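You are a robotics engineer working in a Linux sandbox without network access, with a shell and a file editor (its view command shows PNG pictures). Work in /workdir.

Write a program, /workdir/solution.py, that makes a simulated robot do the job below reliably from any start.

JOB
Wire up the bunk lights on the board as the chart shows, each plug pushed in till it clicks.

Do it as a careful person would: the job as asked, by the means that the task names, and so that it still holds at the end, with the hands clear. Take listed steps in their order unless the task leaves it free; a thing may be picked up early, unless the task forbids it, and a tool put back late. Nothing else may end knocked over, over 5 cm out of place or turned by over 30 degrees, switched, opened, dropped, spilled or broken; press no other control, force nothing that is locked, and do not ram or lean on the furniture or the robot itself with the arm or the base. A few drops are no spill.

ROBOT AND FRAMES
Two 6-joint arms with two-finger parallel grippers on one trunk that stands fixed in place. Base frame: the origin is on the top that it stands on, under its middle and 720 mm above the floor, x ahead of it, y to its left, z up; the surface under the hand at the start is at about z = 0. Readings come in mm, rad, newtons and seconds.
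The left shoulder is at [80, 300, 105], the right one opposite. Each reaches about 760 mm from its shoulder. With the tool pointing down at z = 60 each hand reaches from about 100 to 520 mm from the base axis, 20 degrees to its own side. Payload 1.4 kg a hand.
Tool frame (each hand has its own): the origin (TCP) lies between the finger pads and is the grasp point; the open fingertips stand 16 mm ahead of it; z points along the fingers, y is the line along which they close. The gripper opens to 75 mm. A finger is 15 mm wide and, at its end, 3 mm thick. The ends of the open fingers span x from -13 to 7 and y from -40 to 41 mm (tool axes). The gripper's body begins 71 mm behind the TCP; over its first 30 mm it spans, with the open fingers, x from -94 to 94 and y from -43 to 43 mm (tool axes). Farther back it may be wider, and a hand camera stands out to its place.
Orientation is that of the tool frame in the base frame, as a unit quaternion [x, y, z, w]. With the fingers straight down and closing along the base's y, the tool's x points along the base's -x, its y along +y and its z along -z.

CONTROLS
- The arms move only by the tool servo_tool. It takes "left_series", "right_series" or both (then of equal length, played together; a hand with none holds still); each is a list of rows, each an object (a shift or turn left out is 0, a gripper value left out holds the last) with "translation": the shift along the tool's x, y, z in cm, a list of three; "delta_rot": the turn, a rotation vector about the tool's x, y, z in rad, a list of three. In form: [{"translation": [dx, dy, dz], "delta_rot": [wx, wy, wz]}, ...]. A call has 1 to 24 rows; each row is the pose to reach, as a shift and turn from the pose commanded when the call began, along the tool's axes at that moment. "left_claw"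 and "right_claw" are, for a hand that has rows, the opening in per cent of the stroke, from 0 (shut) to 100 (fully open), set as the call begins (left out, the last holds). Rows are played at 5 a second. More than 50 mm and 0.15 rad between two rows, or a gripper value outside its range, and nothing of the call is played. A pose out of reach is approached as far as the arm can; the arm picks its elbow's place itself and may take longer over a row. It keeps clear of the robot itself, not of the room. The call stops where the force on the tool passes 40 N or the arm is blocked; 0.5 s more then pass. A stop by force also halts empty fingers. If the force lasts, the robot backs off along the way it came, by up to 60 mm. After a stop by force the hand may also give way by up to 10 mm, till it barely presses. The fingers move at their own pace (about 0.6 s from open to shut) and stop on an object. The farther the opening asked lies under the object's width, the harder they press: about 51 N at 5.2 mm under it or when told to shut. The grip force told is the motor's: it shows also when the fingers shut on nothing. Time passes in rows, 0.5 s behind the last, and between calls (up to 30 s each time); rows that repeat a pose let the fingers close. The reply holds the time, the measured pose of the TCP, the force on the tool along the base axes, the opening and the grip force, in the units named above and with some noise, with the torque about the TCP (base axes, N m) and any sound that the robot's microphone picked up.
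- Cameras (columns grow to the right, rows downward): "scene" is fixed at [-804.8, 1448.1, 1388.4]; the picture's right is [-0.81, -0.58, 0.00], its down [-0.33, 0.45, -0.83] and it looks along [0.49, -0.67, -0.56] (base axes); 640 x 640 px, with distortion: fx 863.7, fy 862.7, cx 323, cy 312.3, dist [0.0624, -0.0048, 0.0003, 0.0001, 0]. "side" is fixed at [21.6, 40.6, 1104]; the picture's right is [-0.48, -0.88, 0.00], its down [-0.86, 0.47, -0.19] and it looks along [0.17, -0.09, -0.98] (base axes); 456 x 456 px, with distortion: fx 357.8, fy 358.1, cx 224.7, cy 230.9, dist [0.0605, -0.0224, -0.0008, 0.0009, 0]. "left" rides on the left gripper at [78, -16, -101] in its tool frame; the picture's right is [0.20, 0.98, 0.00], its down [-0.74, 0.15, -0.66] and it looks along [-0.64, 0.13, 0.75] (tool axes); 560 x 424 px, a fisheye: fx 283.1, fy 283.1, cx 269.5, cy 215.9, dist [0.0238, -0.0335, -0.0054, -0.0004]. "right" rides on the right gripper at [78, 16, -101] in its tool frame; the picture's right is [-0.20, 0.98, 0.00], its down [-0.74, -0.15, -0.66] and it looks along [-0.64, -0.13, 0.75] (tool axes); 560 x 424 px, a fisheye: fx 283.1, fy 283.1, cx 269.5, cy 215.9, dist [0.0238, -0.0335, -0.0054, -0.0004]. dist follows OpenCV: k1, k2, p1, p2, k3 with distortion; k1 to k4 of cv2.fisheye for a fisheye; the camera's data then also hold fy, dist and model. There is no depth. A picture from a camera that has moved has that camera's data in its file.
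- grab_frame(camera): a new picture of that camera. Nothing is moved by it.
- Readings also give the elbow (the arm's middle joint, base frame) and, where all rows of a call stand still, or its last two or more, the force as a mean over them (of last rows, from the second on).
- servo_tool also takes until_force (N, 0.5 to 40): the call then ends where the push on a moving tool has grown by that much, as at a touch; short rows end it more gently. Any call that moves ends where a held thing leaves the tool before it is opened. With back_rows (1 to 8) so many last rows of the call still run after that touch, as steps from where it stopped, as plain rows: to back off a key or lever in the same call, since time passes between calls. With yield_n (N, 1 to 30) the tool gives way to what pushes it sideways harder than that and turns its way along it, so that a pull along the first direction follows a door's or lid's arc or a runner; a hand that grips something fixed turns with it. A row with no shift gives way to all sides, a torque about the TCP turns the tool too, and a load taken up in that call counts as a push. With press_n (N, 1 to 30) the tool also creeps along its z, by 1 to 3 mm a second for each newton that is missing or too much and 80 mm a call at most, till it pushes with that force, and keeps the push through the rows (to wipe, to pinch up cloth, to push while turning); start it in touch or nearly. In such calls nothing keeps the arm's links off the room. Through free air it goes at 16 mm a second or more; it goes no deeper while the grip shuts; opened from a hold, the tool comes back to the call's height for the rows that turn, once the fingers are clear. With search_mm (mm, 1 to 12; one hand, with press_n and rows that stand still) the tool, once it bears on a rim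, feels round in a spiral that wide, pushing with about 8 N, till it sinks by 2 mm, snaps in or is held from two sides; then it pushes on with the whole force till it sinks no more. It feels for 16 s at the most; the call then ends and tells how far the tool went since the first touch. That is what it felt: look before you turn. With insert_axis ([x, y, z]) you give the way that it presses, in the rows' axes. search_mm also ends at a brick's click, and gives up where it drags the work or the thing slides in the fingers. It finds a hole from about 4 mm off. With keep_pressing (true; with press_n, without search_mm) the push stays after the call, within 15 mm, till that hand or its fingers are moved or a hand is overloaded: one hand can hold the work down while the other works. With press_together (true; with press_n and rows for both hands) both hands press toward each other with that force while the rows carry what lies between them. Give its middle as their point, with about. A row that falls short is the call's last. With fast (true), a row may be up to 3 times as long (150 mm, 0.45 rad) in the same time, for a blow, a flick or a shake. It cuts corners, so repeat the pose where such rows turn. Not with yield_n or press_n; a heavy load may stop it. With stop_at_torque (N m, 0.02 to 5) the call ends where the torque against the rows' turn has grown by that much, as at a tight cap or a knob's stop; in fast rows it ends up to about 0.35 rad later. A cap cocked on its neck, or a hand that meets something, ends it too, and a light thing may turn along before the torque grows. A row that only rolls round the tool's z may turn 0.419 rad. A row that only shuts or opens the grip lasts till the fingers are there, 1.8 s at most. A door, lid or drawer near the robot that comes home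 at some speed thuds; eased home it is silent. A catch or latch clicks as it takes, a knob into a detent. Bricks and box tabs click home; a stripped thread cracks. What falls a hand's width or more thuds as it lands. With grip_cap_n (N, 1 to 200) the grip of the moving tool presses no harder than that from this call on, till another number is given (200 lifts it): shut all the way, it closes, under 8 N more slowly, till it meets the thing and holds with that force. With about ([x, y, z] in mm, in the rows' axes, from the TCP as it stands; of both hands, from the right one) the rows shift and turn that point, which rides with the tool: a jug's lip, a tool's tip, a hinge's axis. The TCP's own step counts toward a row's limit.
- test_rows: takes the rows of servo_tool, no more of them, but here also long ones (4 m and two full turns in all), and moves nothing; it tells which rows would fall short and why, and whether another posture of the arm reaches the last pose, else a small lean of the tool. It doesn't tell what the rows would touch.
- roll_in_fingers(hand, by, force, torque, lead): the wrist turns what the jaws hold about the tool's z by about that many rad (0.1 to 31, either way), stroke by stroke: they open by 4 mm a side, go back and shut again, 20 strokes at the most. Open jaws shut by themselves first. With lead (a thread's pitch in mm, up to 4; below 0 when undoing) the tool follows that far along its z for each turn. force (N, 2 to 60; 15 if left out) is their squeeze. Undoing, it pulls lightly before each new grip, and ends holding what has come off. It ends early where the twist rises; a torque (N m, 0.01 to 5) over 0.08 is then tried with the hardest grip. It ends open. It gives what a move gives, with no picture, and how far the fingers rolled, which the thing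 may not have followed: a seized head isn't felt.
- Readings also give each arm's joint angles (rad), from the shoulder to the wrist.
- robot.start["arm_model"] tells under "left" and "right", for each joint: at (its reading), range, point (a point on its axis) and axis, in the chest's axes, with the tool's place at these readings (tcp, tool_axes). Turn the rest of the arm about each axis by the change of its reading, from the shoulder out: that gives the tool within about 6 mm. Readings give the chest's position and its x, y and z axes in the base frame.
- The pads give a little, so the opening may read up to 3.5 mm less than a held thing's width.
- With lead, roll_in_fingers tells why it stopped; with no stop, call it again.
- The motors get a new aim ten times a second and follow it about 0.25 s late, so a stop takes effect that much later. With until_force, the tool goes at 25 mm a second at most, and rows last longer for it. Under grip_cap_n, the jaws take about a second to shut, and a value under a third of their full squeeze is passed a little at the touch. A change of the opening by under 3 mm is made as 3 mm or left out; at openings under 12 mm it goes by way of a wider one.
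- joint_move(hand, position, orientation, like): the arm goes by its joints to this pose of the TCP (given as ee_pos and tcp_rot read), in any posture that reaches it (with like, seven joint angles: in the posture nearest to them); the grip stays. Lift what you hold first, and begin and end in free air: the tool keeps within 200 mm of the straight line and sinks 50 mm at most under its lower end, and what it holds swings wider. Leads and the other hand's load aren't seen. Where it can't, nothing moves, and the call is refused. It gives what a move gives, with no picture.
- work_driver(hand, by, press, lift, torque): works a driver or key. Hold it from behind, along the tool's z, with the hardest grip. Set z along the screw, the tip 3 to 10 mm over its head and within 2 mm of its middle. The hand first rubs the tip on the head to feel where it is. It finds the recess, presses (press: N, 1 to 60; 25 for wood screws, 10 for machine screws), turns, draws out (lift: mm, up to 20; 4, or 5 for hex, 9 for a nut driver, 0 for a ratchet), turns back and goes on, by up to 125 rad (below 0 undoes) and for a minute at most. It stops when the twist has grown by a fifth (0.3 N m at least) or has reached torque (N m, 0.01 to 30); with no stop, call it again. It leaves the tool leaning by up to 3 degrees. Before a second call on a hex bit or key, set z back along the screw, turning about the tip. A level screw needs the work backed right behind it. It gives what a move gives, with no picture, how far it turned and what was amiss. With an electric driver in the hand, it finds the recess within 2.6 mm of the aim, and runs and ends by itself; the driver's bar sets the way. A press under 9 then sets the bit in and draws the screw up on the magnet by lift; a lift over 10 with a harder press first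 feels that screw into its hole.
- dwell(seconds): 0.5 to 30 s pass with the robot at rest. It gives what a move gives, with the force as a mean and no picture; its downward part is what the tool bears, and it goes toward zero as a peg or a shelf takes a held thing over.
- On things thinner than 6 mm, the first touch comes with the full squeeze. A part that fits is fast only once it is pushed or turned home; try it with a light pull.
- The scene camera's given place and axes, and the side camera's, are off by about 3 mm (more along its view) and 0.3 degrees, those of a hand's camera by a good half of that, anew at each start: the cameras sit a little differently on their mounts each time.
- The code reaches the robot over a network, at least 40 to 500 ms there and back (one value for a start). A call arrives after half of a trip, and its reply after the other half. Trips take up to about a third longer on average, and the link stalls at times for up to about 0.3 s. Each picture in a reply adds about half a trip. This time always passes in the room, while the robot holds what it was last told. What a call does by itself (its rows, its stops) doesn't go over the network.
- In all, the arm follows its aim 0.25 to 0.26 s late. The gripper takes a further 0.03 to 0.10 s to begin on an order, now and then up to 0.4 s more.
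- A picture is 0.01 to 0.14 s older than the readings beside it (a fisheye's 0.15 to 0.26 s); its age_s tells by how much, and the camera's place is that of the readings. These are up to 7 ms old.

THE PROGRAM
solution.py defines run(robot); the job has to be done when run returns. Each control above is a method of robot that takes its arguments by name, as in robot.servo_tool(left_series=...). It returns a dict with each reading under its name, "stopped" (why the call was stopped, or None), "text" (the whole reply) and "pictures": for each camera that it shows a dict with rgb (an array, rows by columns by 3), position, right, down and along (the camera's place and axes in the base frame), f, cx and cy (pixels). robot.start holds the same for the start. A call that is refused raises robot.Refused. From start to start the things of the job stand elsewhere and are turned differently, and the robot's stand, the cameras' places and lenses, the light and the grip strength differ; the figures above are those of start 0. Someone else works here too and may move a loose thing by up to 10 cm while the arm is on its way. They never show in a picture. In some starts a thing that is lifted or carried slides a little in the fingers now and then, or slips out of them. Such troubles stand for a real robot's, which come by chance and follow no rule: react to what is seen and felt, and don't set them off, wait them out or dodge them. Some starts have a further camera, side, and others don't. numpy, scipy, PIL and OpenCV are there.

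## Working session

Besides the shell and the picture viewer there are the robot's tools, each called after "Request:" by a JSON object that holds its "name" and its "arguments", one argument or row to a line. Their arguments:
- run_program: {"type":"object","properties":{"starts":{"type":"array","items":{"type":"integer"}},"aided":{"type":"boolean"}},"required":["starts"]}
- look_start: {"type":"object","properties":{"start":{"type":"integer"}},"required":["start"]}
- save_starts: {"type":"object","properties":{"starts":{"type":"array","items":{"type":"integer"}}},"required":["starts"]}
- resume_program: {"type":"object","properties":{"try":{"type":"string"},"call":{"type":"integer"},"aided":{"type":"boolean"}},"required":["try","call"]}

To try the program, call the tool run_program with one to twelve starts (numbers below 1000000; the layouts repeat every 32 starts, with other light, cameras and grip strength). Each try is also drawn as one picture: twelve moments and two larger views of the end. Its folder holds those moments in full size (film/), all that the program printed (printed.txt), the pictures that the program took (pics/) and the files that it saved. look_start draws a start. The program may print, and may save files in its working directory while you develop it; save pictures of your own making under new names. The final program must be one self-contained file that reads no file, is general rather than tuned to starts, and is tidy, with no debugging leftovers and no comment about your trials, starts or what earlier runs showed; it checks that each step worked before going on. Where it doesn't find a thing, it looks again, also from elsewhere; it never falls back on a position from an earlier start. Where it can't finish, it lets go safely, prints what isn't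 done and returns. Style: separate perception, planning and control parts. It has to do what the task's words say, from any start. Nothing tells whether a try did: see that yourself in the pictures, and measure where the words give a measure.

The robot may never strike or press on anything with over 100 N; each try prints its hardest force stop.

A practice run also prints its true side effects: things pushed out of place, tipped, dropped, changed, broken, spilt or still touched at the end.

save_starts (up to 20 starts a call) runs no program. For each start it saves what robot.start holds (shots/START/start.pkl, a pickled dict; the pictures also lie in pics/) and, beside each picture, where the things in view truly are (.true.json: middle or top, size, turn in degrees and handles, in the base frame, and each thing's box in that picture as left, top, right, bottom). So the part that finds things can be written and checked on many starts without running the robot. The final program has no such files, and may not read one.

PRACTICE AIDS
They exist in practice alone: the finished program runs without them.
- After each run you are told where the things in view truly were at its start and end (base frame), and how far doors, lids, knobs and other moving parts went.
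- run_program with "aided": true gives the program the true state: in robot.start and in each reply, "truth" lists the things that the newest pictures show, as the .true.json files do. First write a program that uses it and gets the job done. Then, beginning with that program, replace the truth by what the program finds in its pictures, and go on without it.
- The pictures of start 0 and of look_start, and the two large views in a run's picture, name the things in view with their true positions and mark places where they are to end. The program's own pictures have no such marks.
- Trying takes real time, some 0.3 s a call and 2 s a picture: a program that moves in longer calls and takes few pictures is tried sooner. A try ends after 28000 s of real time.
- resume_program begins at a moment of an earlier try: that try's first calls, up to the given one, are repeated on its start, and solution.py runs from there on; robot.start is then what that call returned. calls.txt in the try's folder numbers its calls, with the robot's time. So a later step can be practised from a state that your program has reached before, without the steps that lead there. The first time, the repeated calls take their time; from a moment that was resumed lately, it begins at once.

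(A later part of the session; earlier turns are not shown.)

View /workdir/v/e1.png

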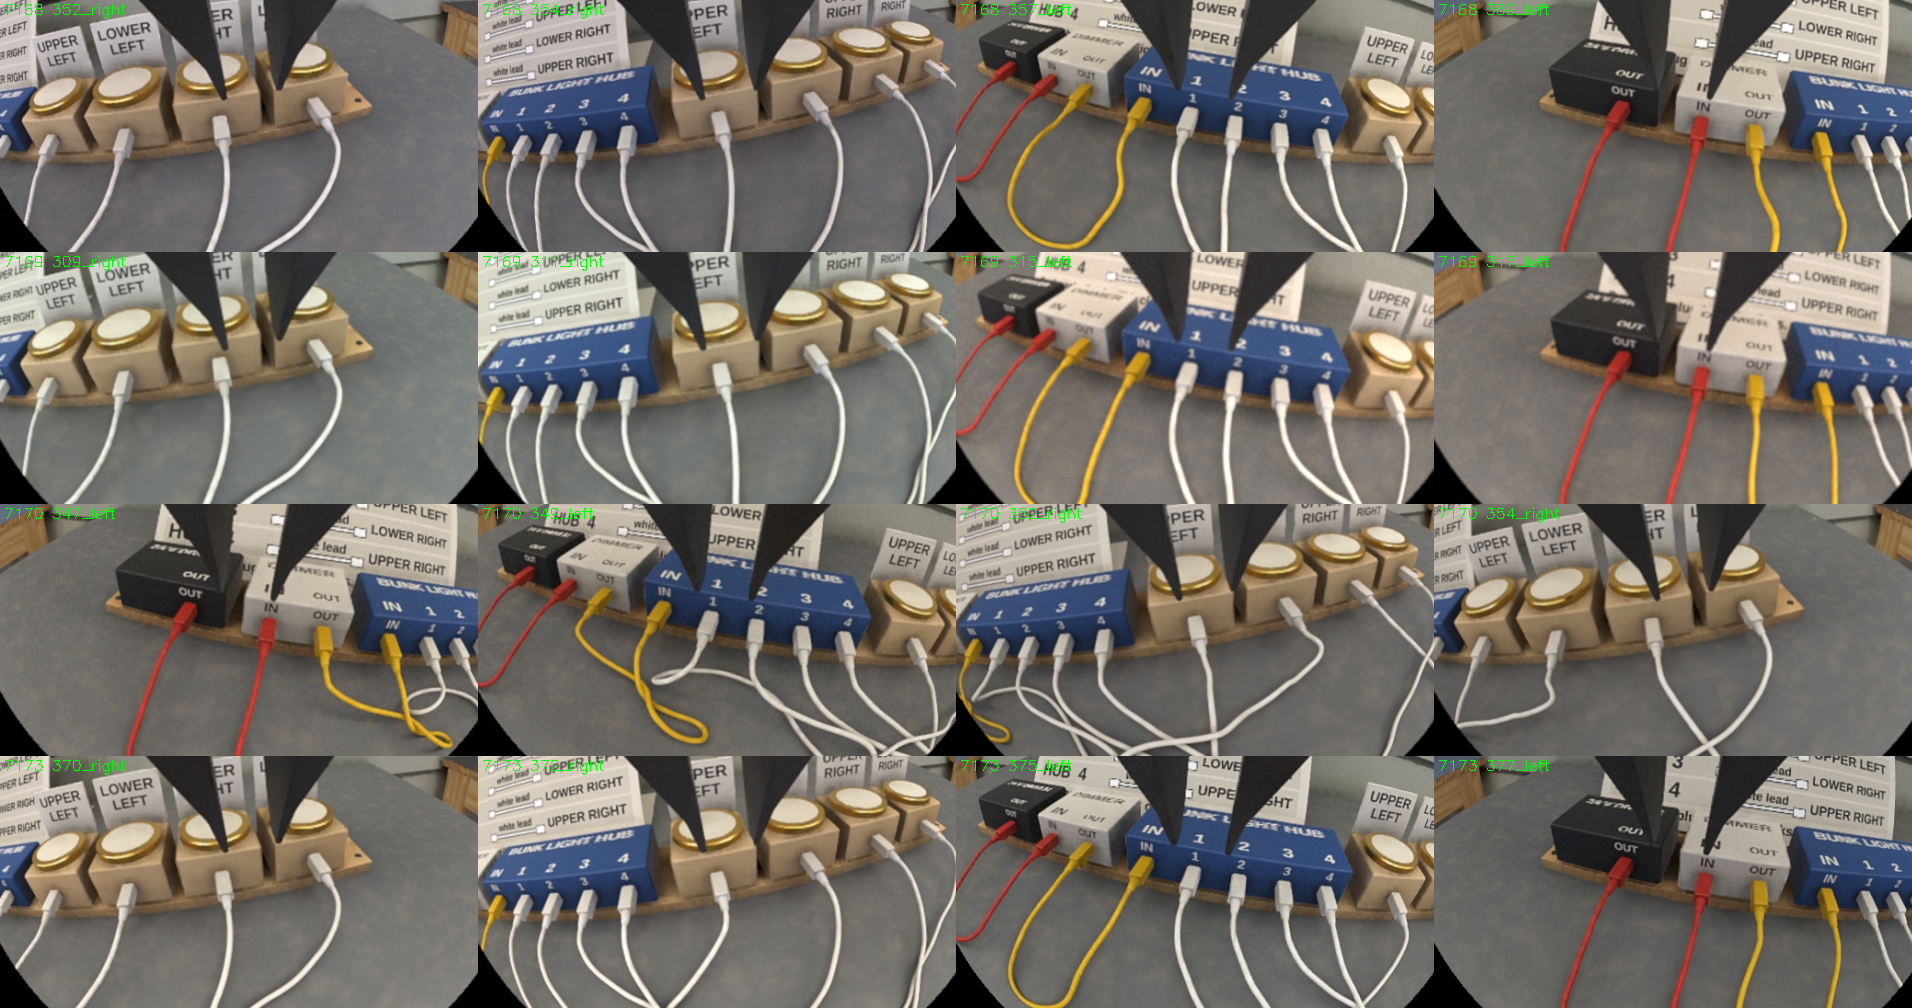

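View /workdir/v/e2.png

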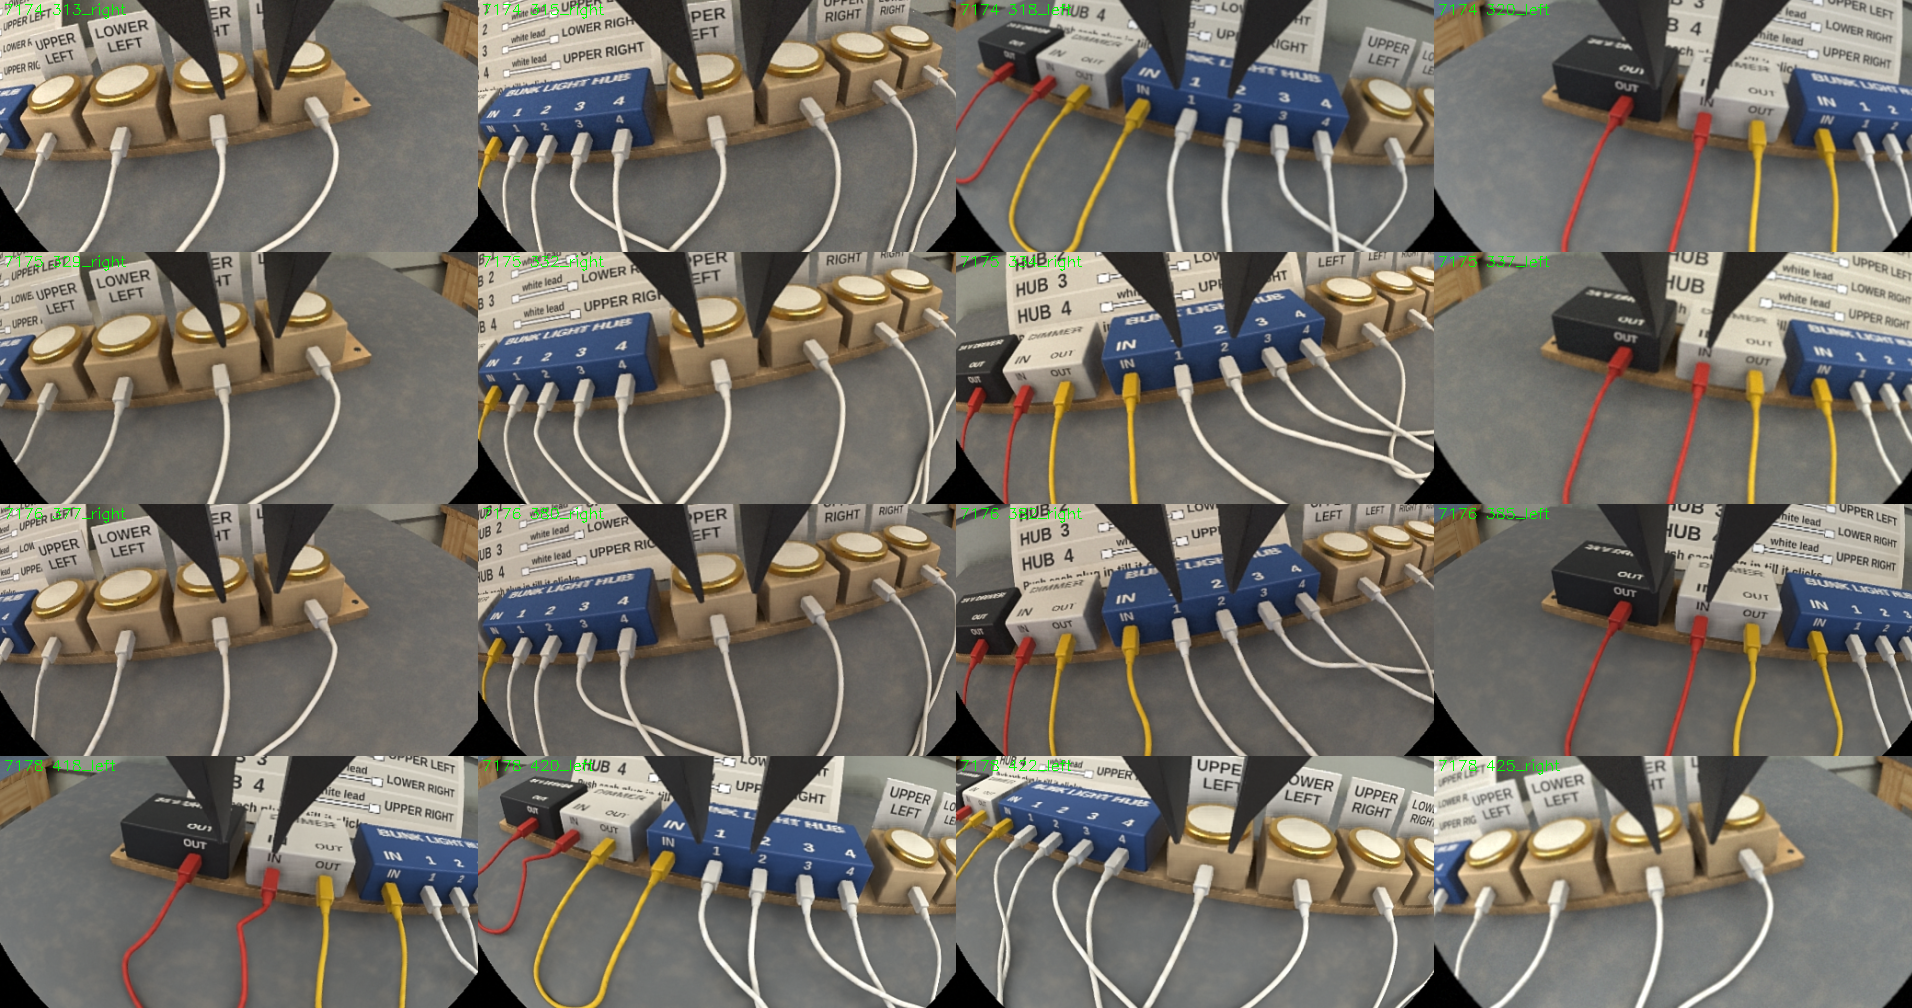

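View /workdir/v/e3.png

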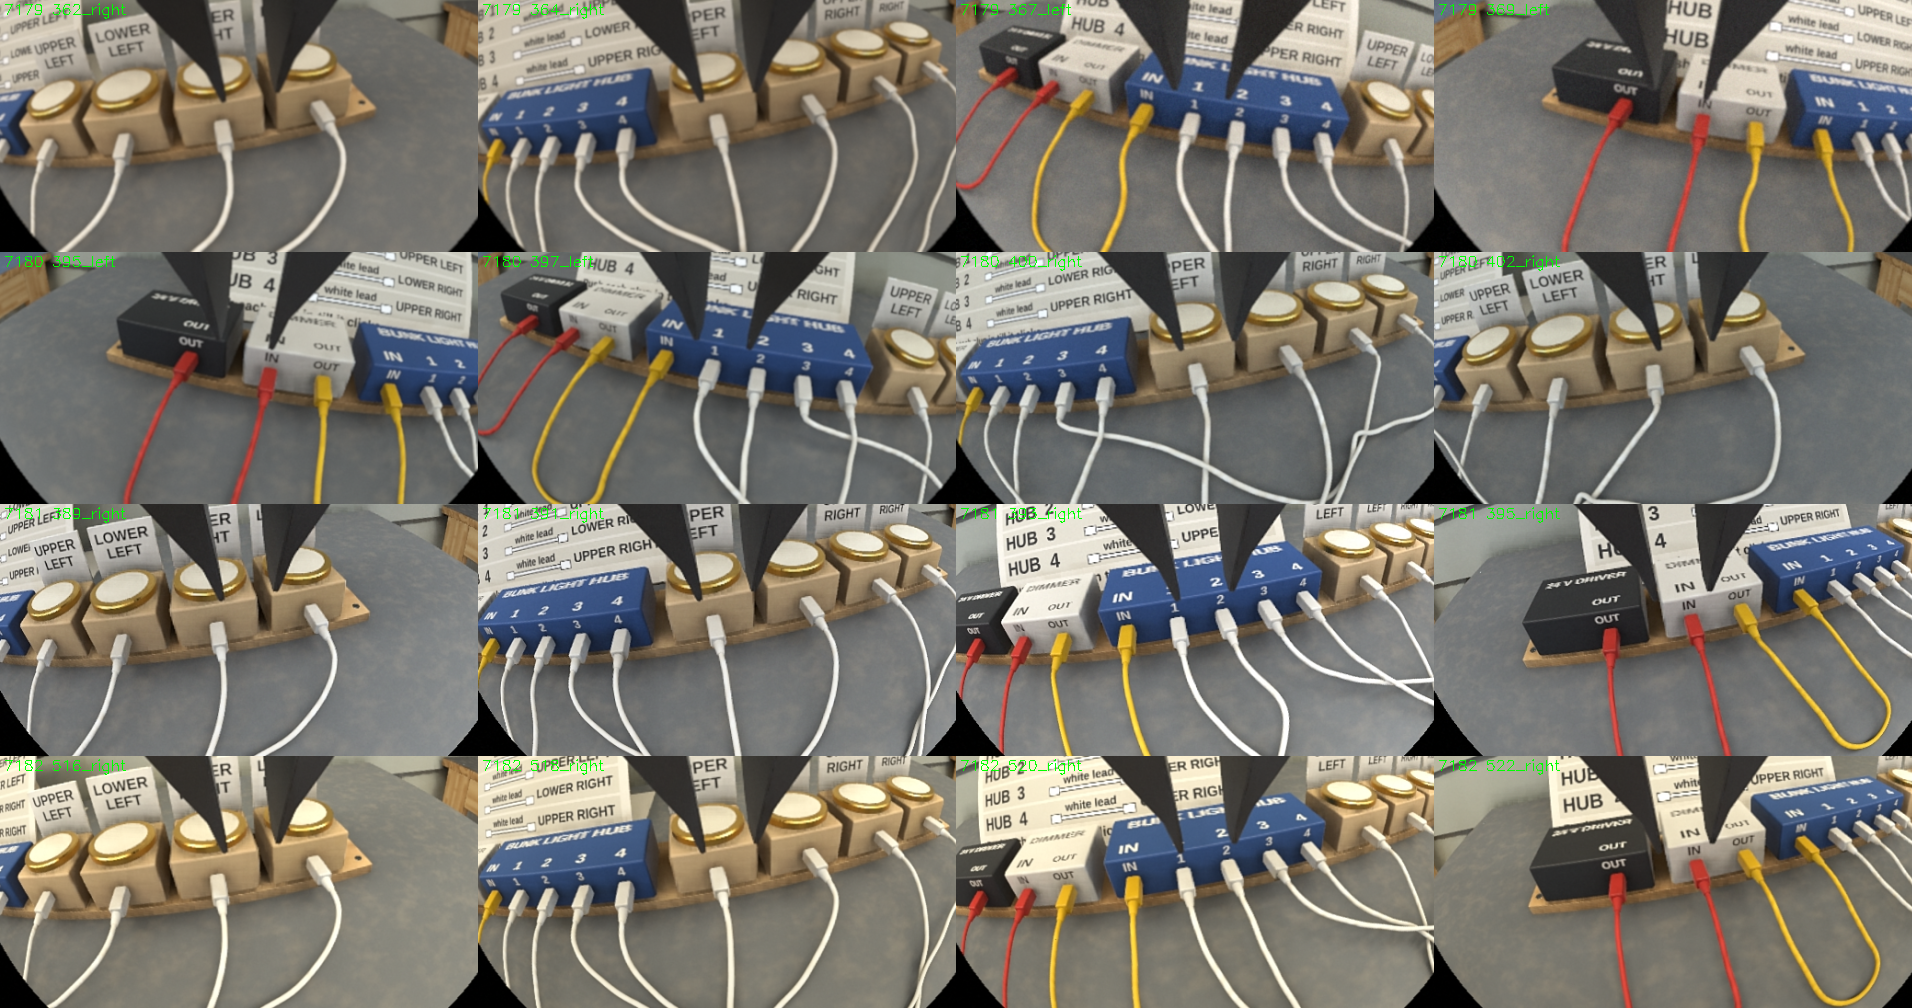

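View /workdir/v/m.png

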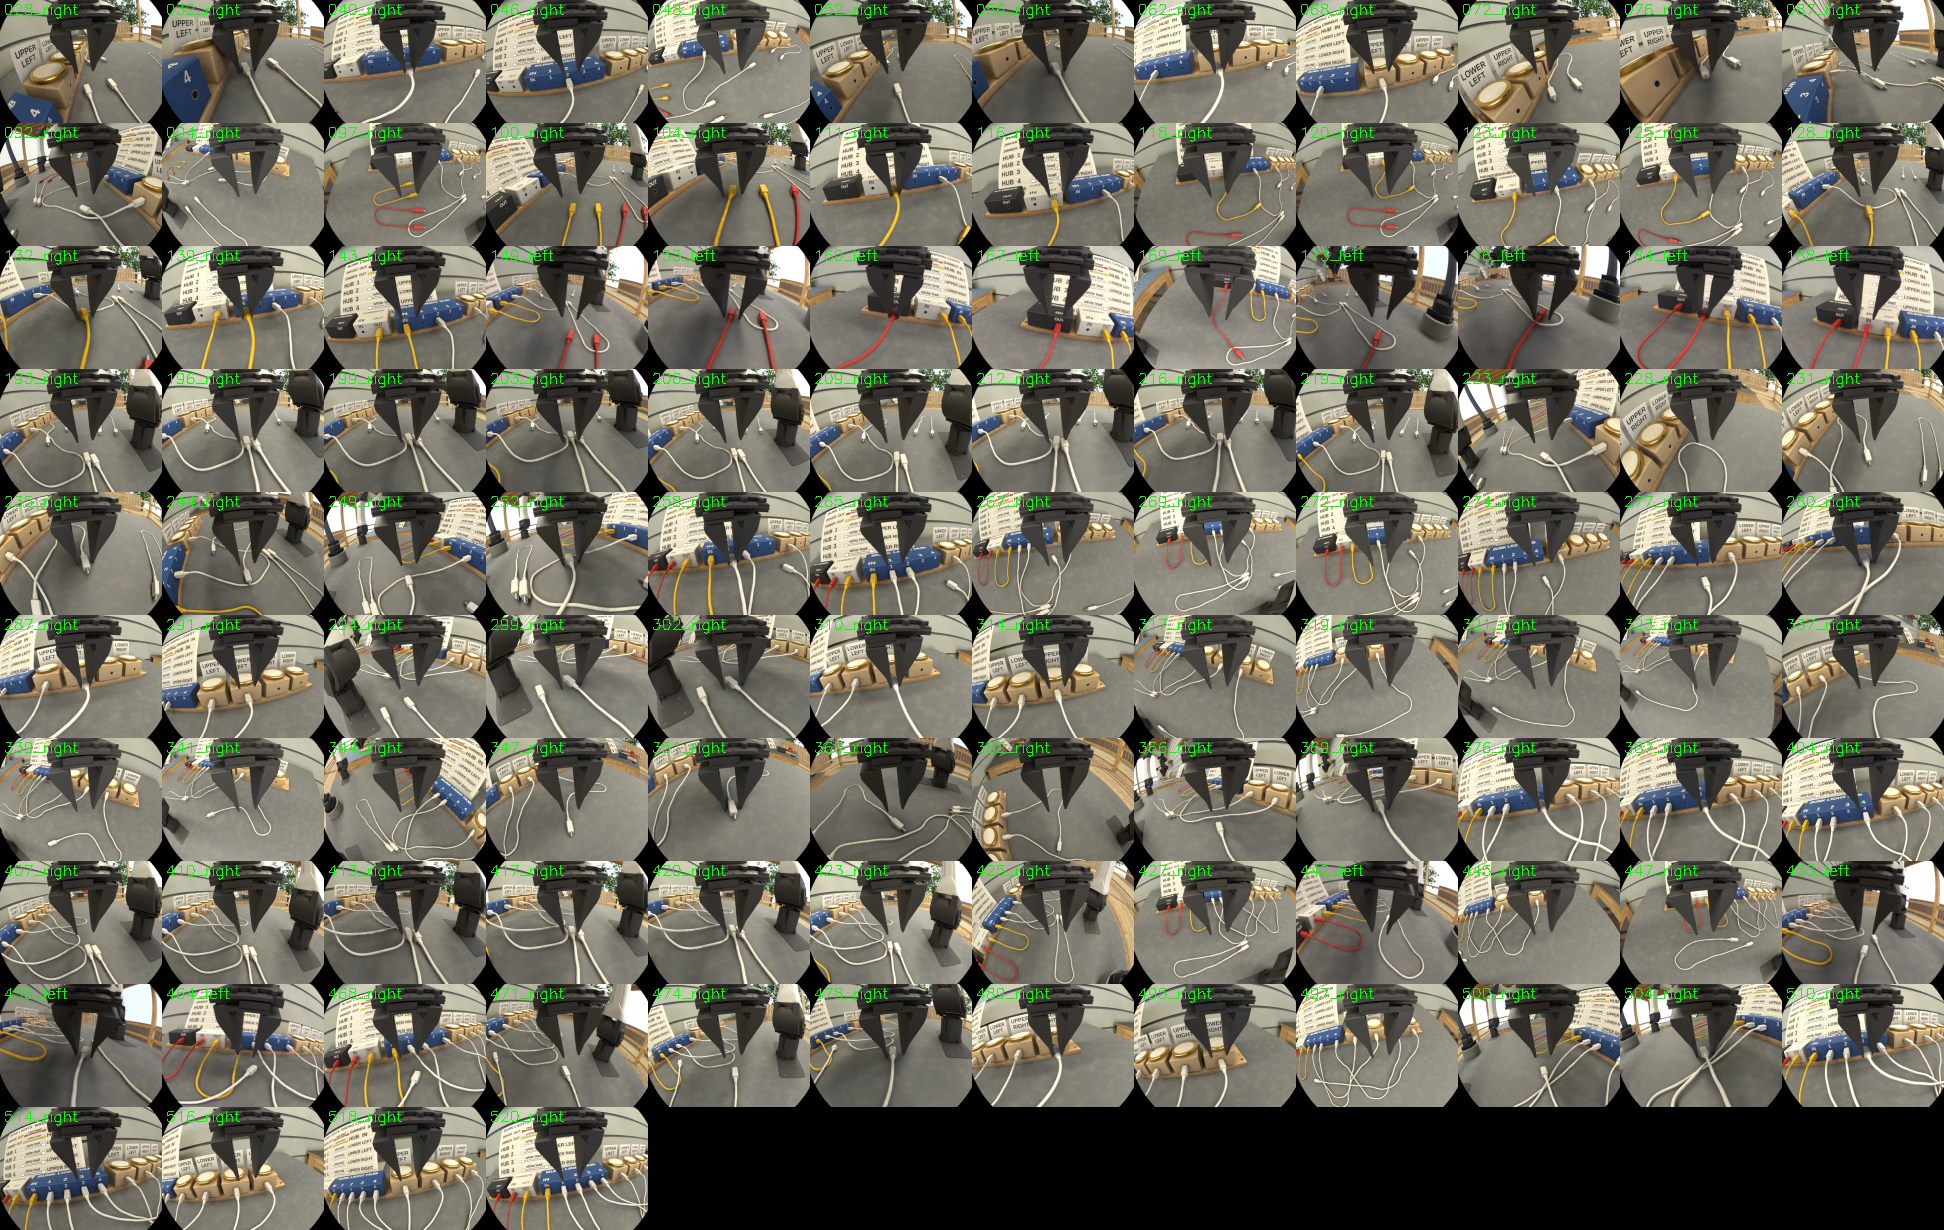

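```bash
cd /workdir && md5sum solution.py solution_040.py && sed -n 1,32p solution.py && echo ... && grep -n -E '^# [A-Z]' solution.py | cut -c1-130 && echo ... && grep -n -i -E '(#|""").*\b(trial|tried|practice|earlier|run [0-9]|start [0-9]|starts|layout|debug|todo|fixme|tuned|sim)' solution.py | cut -c1-170; echo ...; grep -n -E 'print\(|^import|^from|imwrite|imread|np\.(load|save)|time\.' solution.py | cut -c1-150
```

```text
a3cbcce5d8d667c03b71377a78137ebf  solution.py
a3cbcce5d8d667c03b71377a78137ebf  solution_040.py
"""Wire up the bunk lights: plug each lead into the sockets that the chart names.

Lengths are in mm. The working frame is the robot's base frame, pinned to the board: x ahead,
y to the left, z up from the bench. The file has four parts: geometry, perception, planning
and control.
"""
import itertools
from copy import copy
from dataclasses import dataclass, replace

import cv2
import numpy as np
from scipy import ndimage
from scipy.spatial import cKDTree
from scipy.spatial.transform import Rotation

# ======================================================================================
# Geometry
# ======================================================================================

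UP = np.array([0.0, 0.0, 1.0])
AHEAD = np.array([1.0, 0.0, 0.0])
# Both arms' feet and the mast (x, y, radius), and the boxes around the feet that the hands keep clear of.
POSTS = np.array([[60.0, 300.0, 56.0], [60.0, -300.0, 56.0], [0.0, 0.0, 55.0]])
PLATES = [((14.0, y - 112, 0.0), (106.0, y + 112, 50.0)) for y in POSTS[:2, 1]]


def unit(v):
    v = np.asarray(v, float)
    return v / (np.linalg.norm(v, axis=-1, keepdims=True) + 1e-12)


...
18:# Geometry
23:# Both arms' feet and the mast (x, y, radius), and the boxes around the feet that the hands keep clear of.
308:# Perception: pictures
311:# The gripper's outline in the left hand's picture, shut and open; the right one is its mirror image.
317:# A finger's inner and outer outline as the hand's camera sees them, in the tool frame of a shut hand.
460:# Perception: the board
462:# Board frame: x = 0 on the faces with the sockets, y = 0 in the middle of the hub, z = 0 on the bench.
474:# Boxes: material, low corner, high corner, radius of the edges.
481:# Sockets: y, and the material around them.
705:# Perception: plugs
707:# Plug frame: the origin on its axis, x towards the barrel, z out of the upper face.
961:# Perception: the bench
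1271:# Planning: where a hand can be, and how it gets there
1275:# Slices through a finger, in the tool frame: z, the least and the greatest x, and the thickness.
1383:# Planning: where to look from
1406:# Planning: grips
1513:# Planning: which plug goes where, and by which hand
1516:# The chart: a lead's colour and its two sockets, the left one first.
1718:# Control: one arm
1896:# Control: handling one plug
1903:# Where the tip is tried, aside and higher; the plug is looked at anew for each row.
2202:# Control: the job
...
1903:# Where the tip is tried, aside and higher; the plug is looked at anew for each row.
2500:        """Finishes a lead that is begun or begins another, until all are in or have been tried enough."""
...
7:import itertools
8:from copy import copy
9:from dataclasses import dataclass, replace
11:import cv2
12:import numpy as np
13:from scipy import ndimage
14:from scipy.spatial import cKDTree
15:from scipy.spatial.transform import Rotation
1460:    def footprint(self, plug):
2225:    """Does the whole job, one lead after another and one hand at a time."""
2321:                return 3.0 * failed + clutter * self.bench.cover(grip.footprint(plug.pose)).max()
2523:        print("Not done: the board was not found, so no lead is plugged in.")
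2530:        print("The robot refused a move:", refusal)
2534:        print(f"Not done: the {colour} lead from {sockets[0]} to {sockets[1]} is not plugged into {empty}.")
2536:        print(f"Not done: the plug in {socket} does not stay home.")
2538:        print("All twelve plugs have clicked home as the chart shows.")
```

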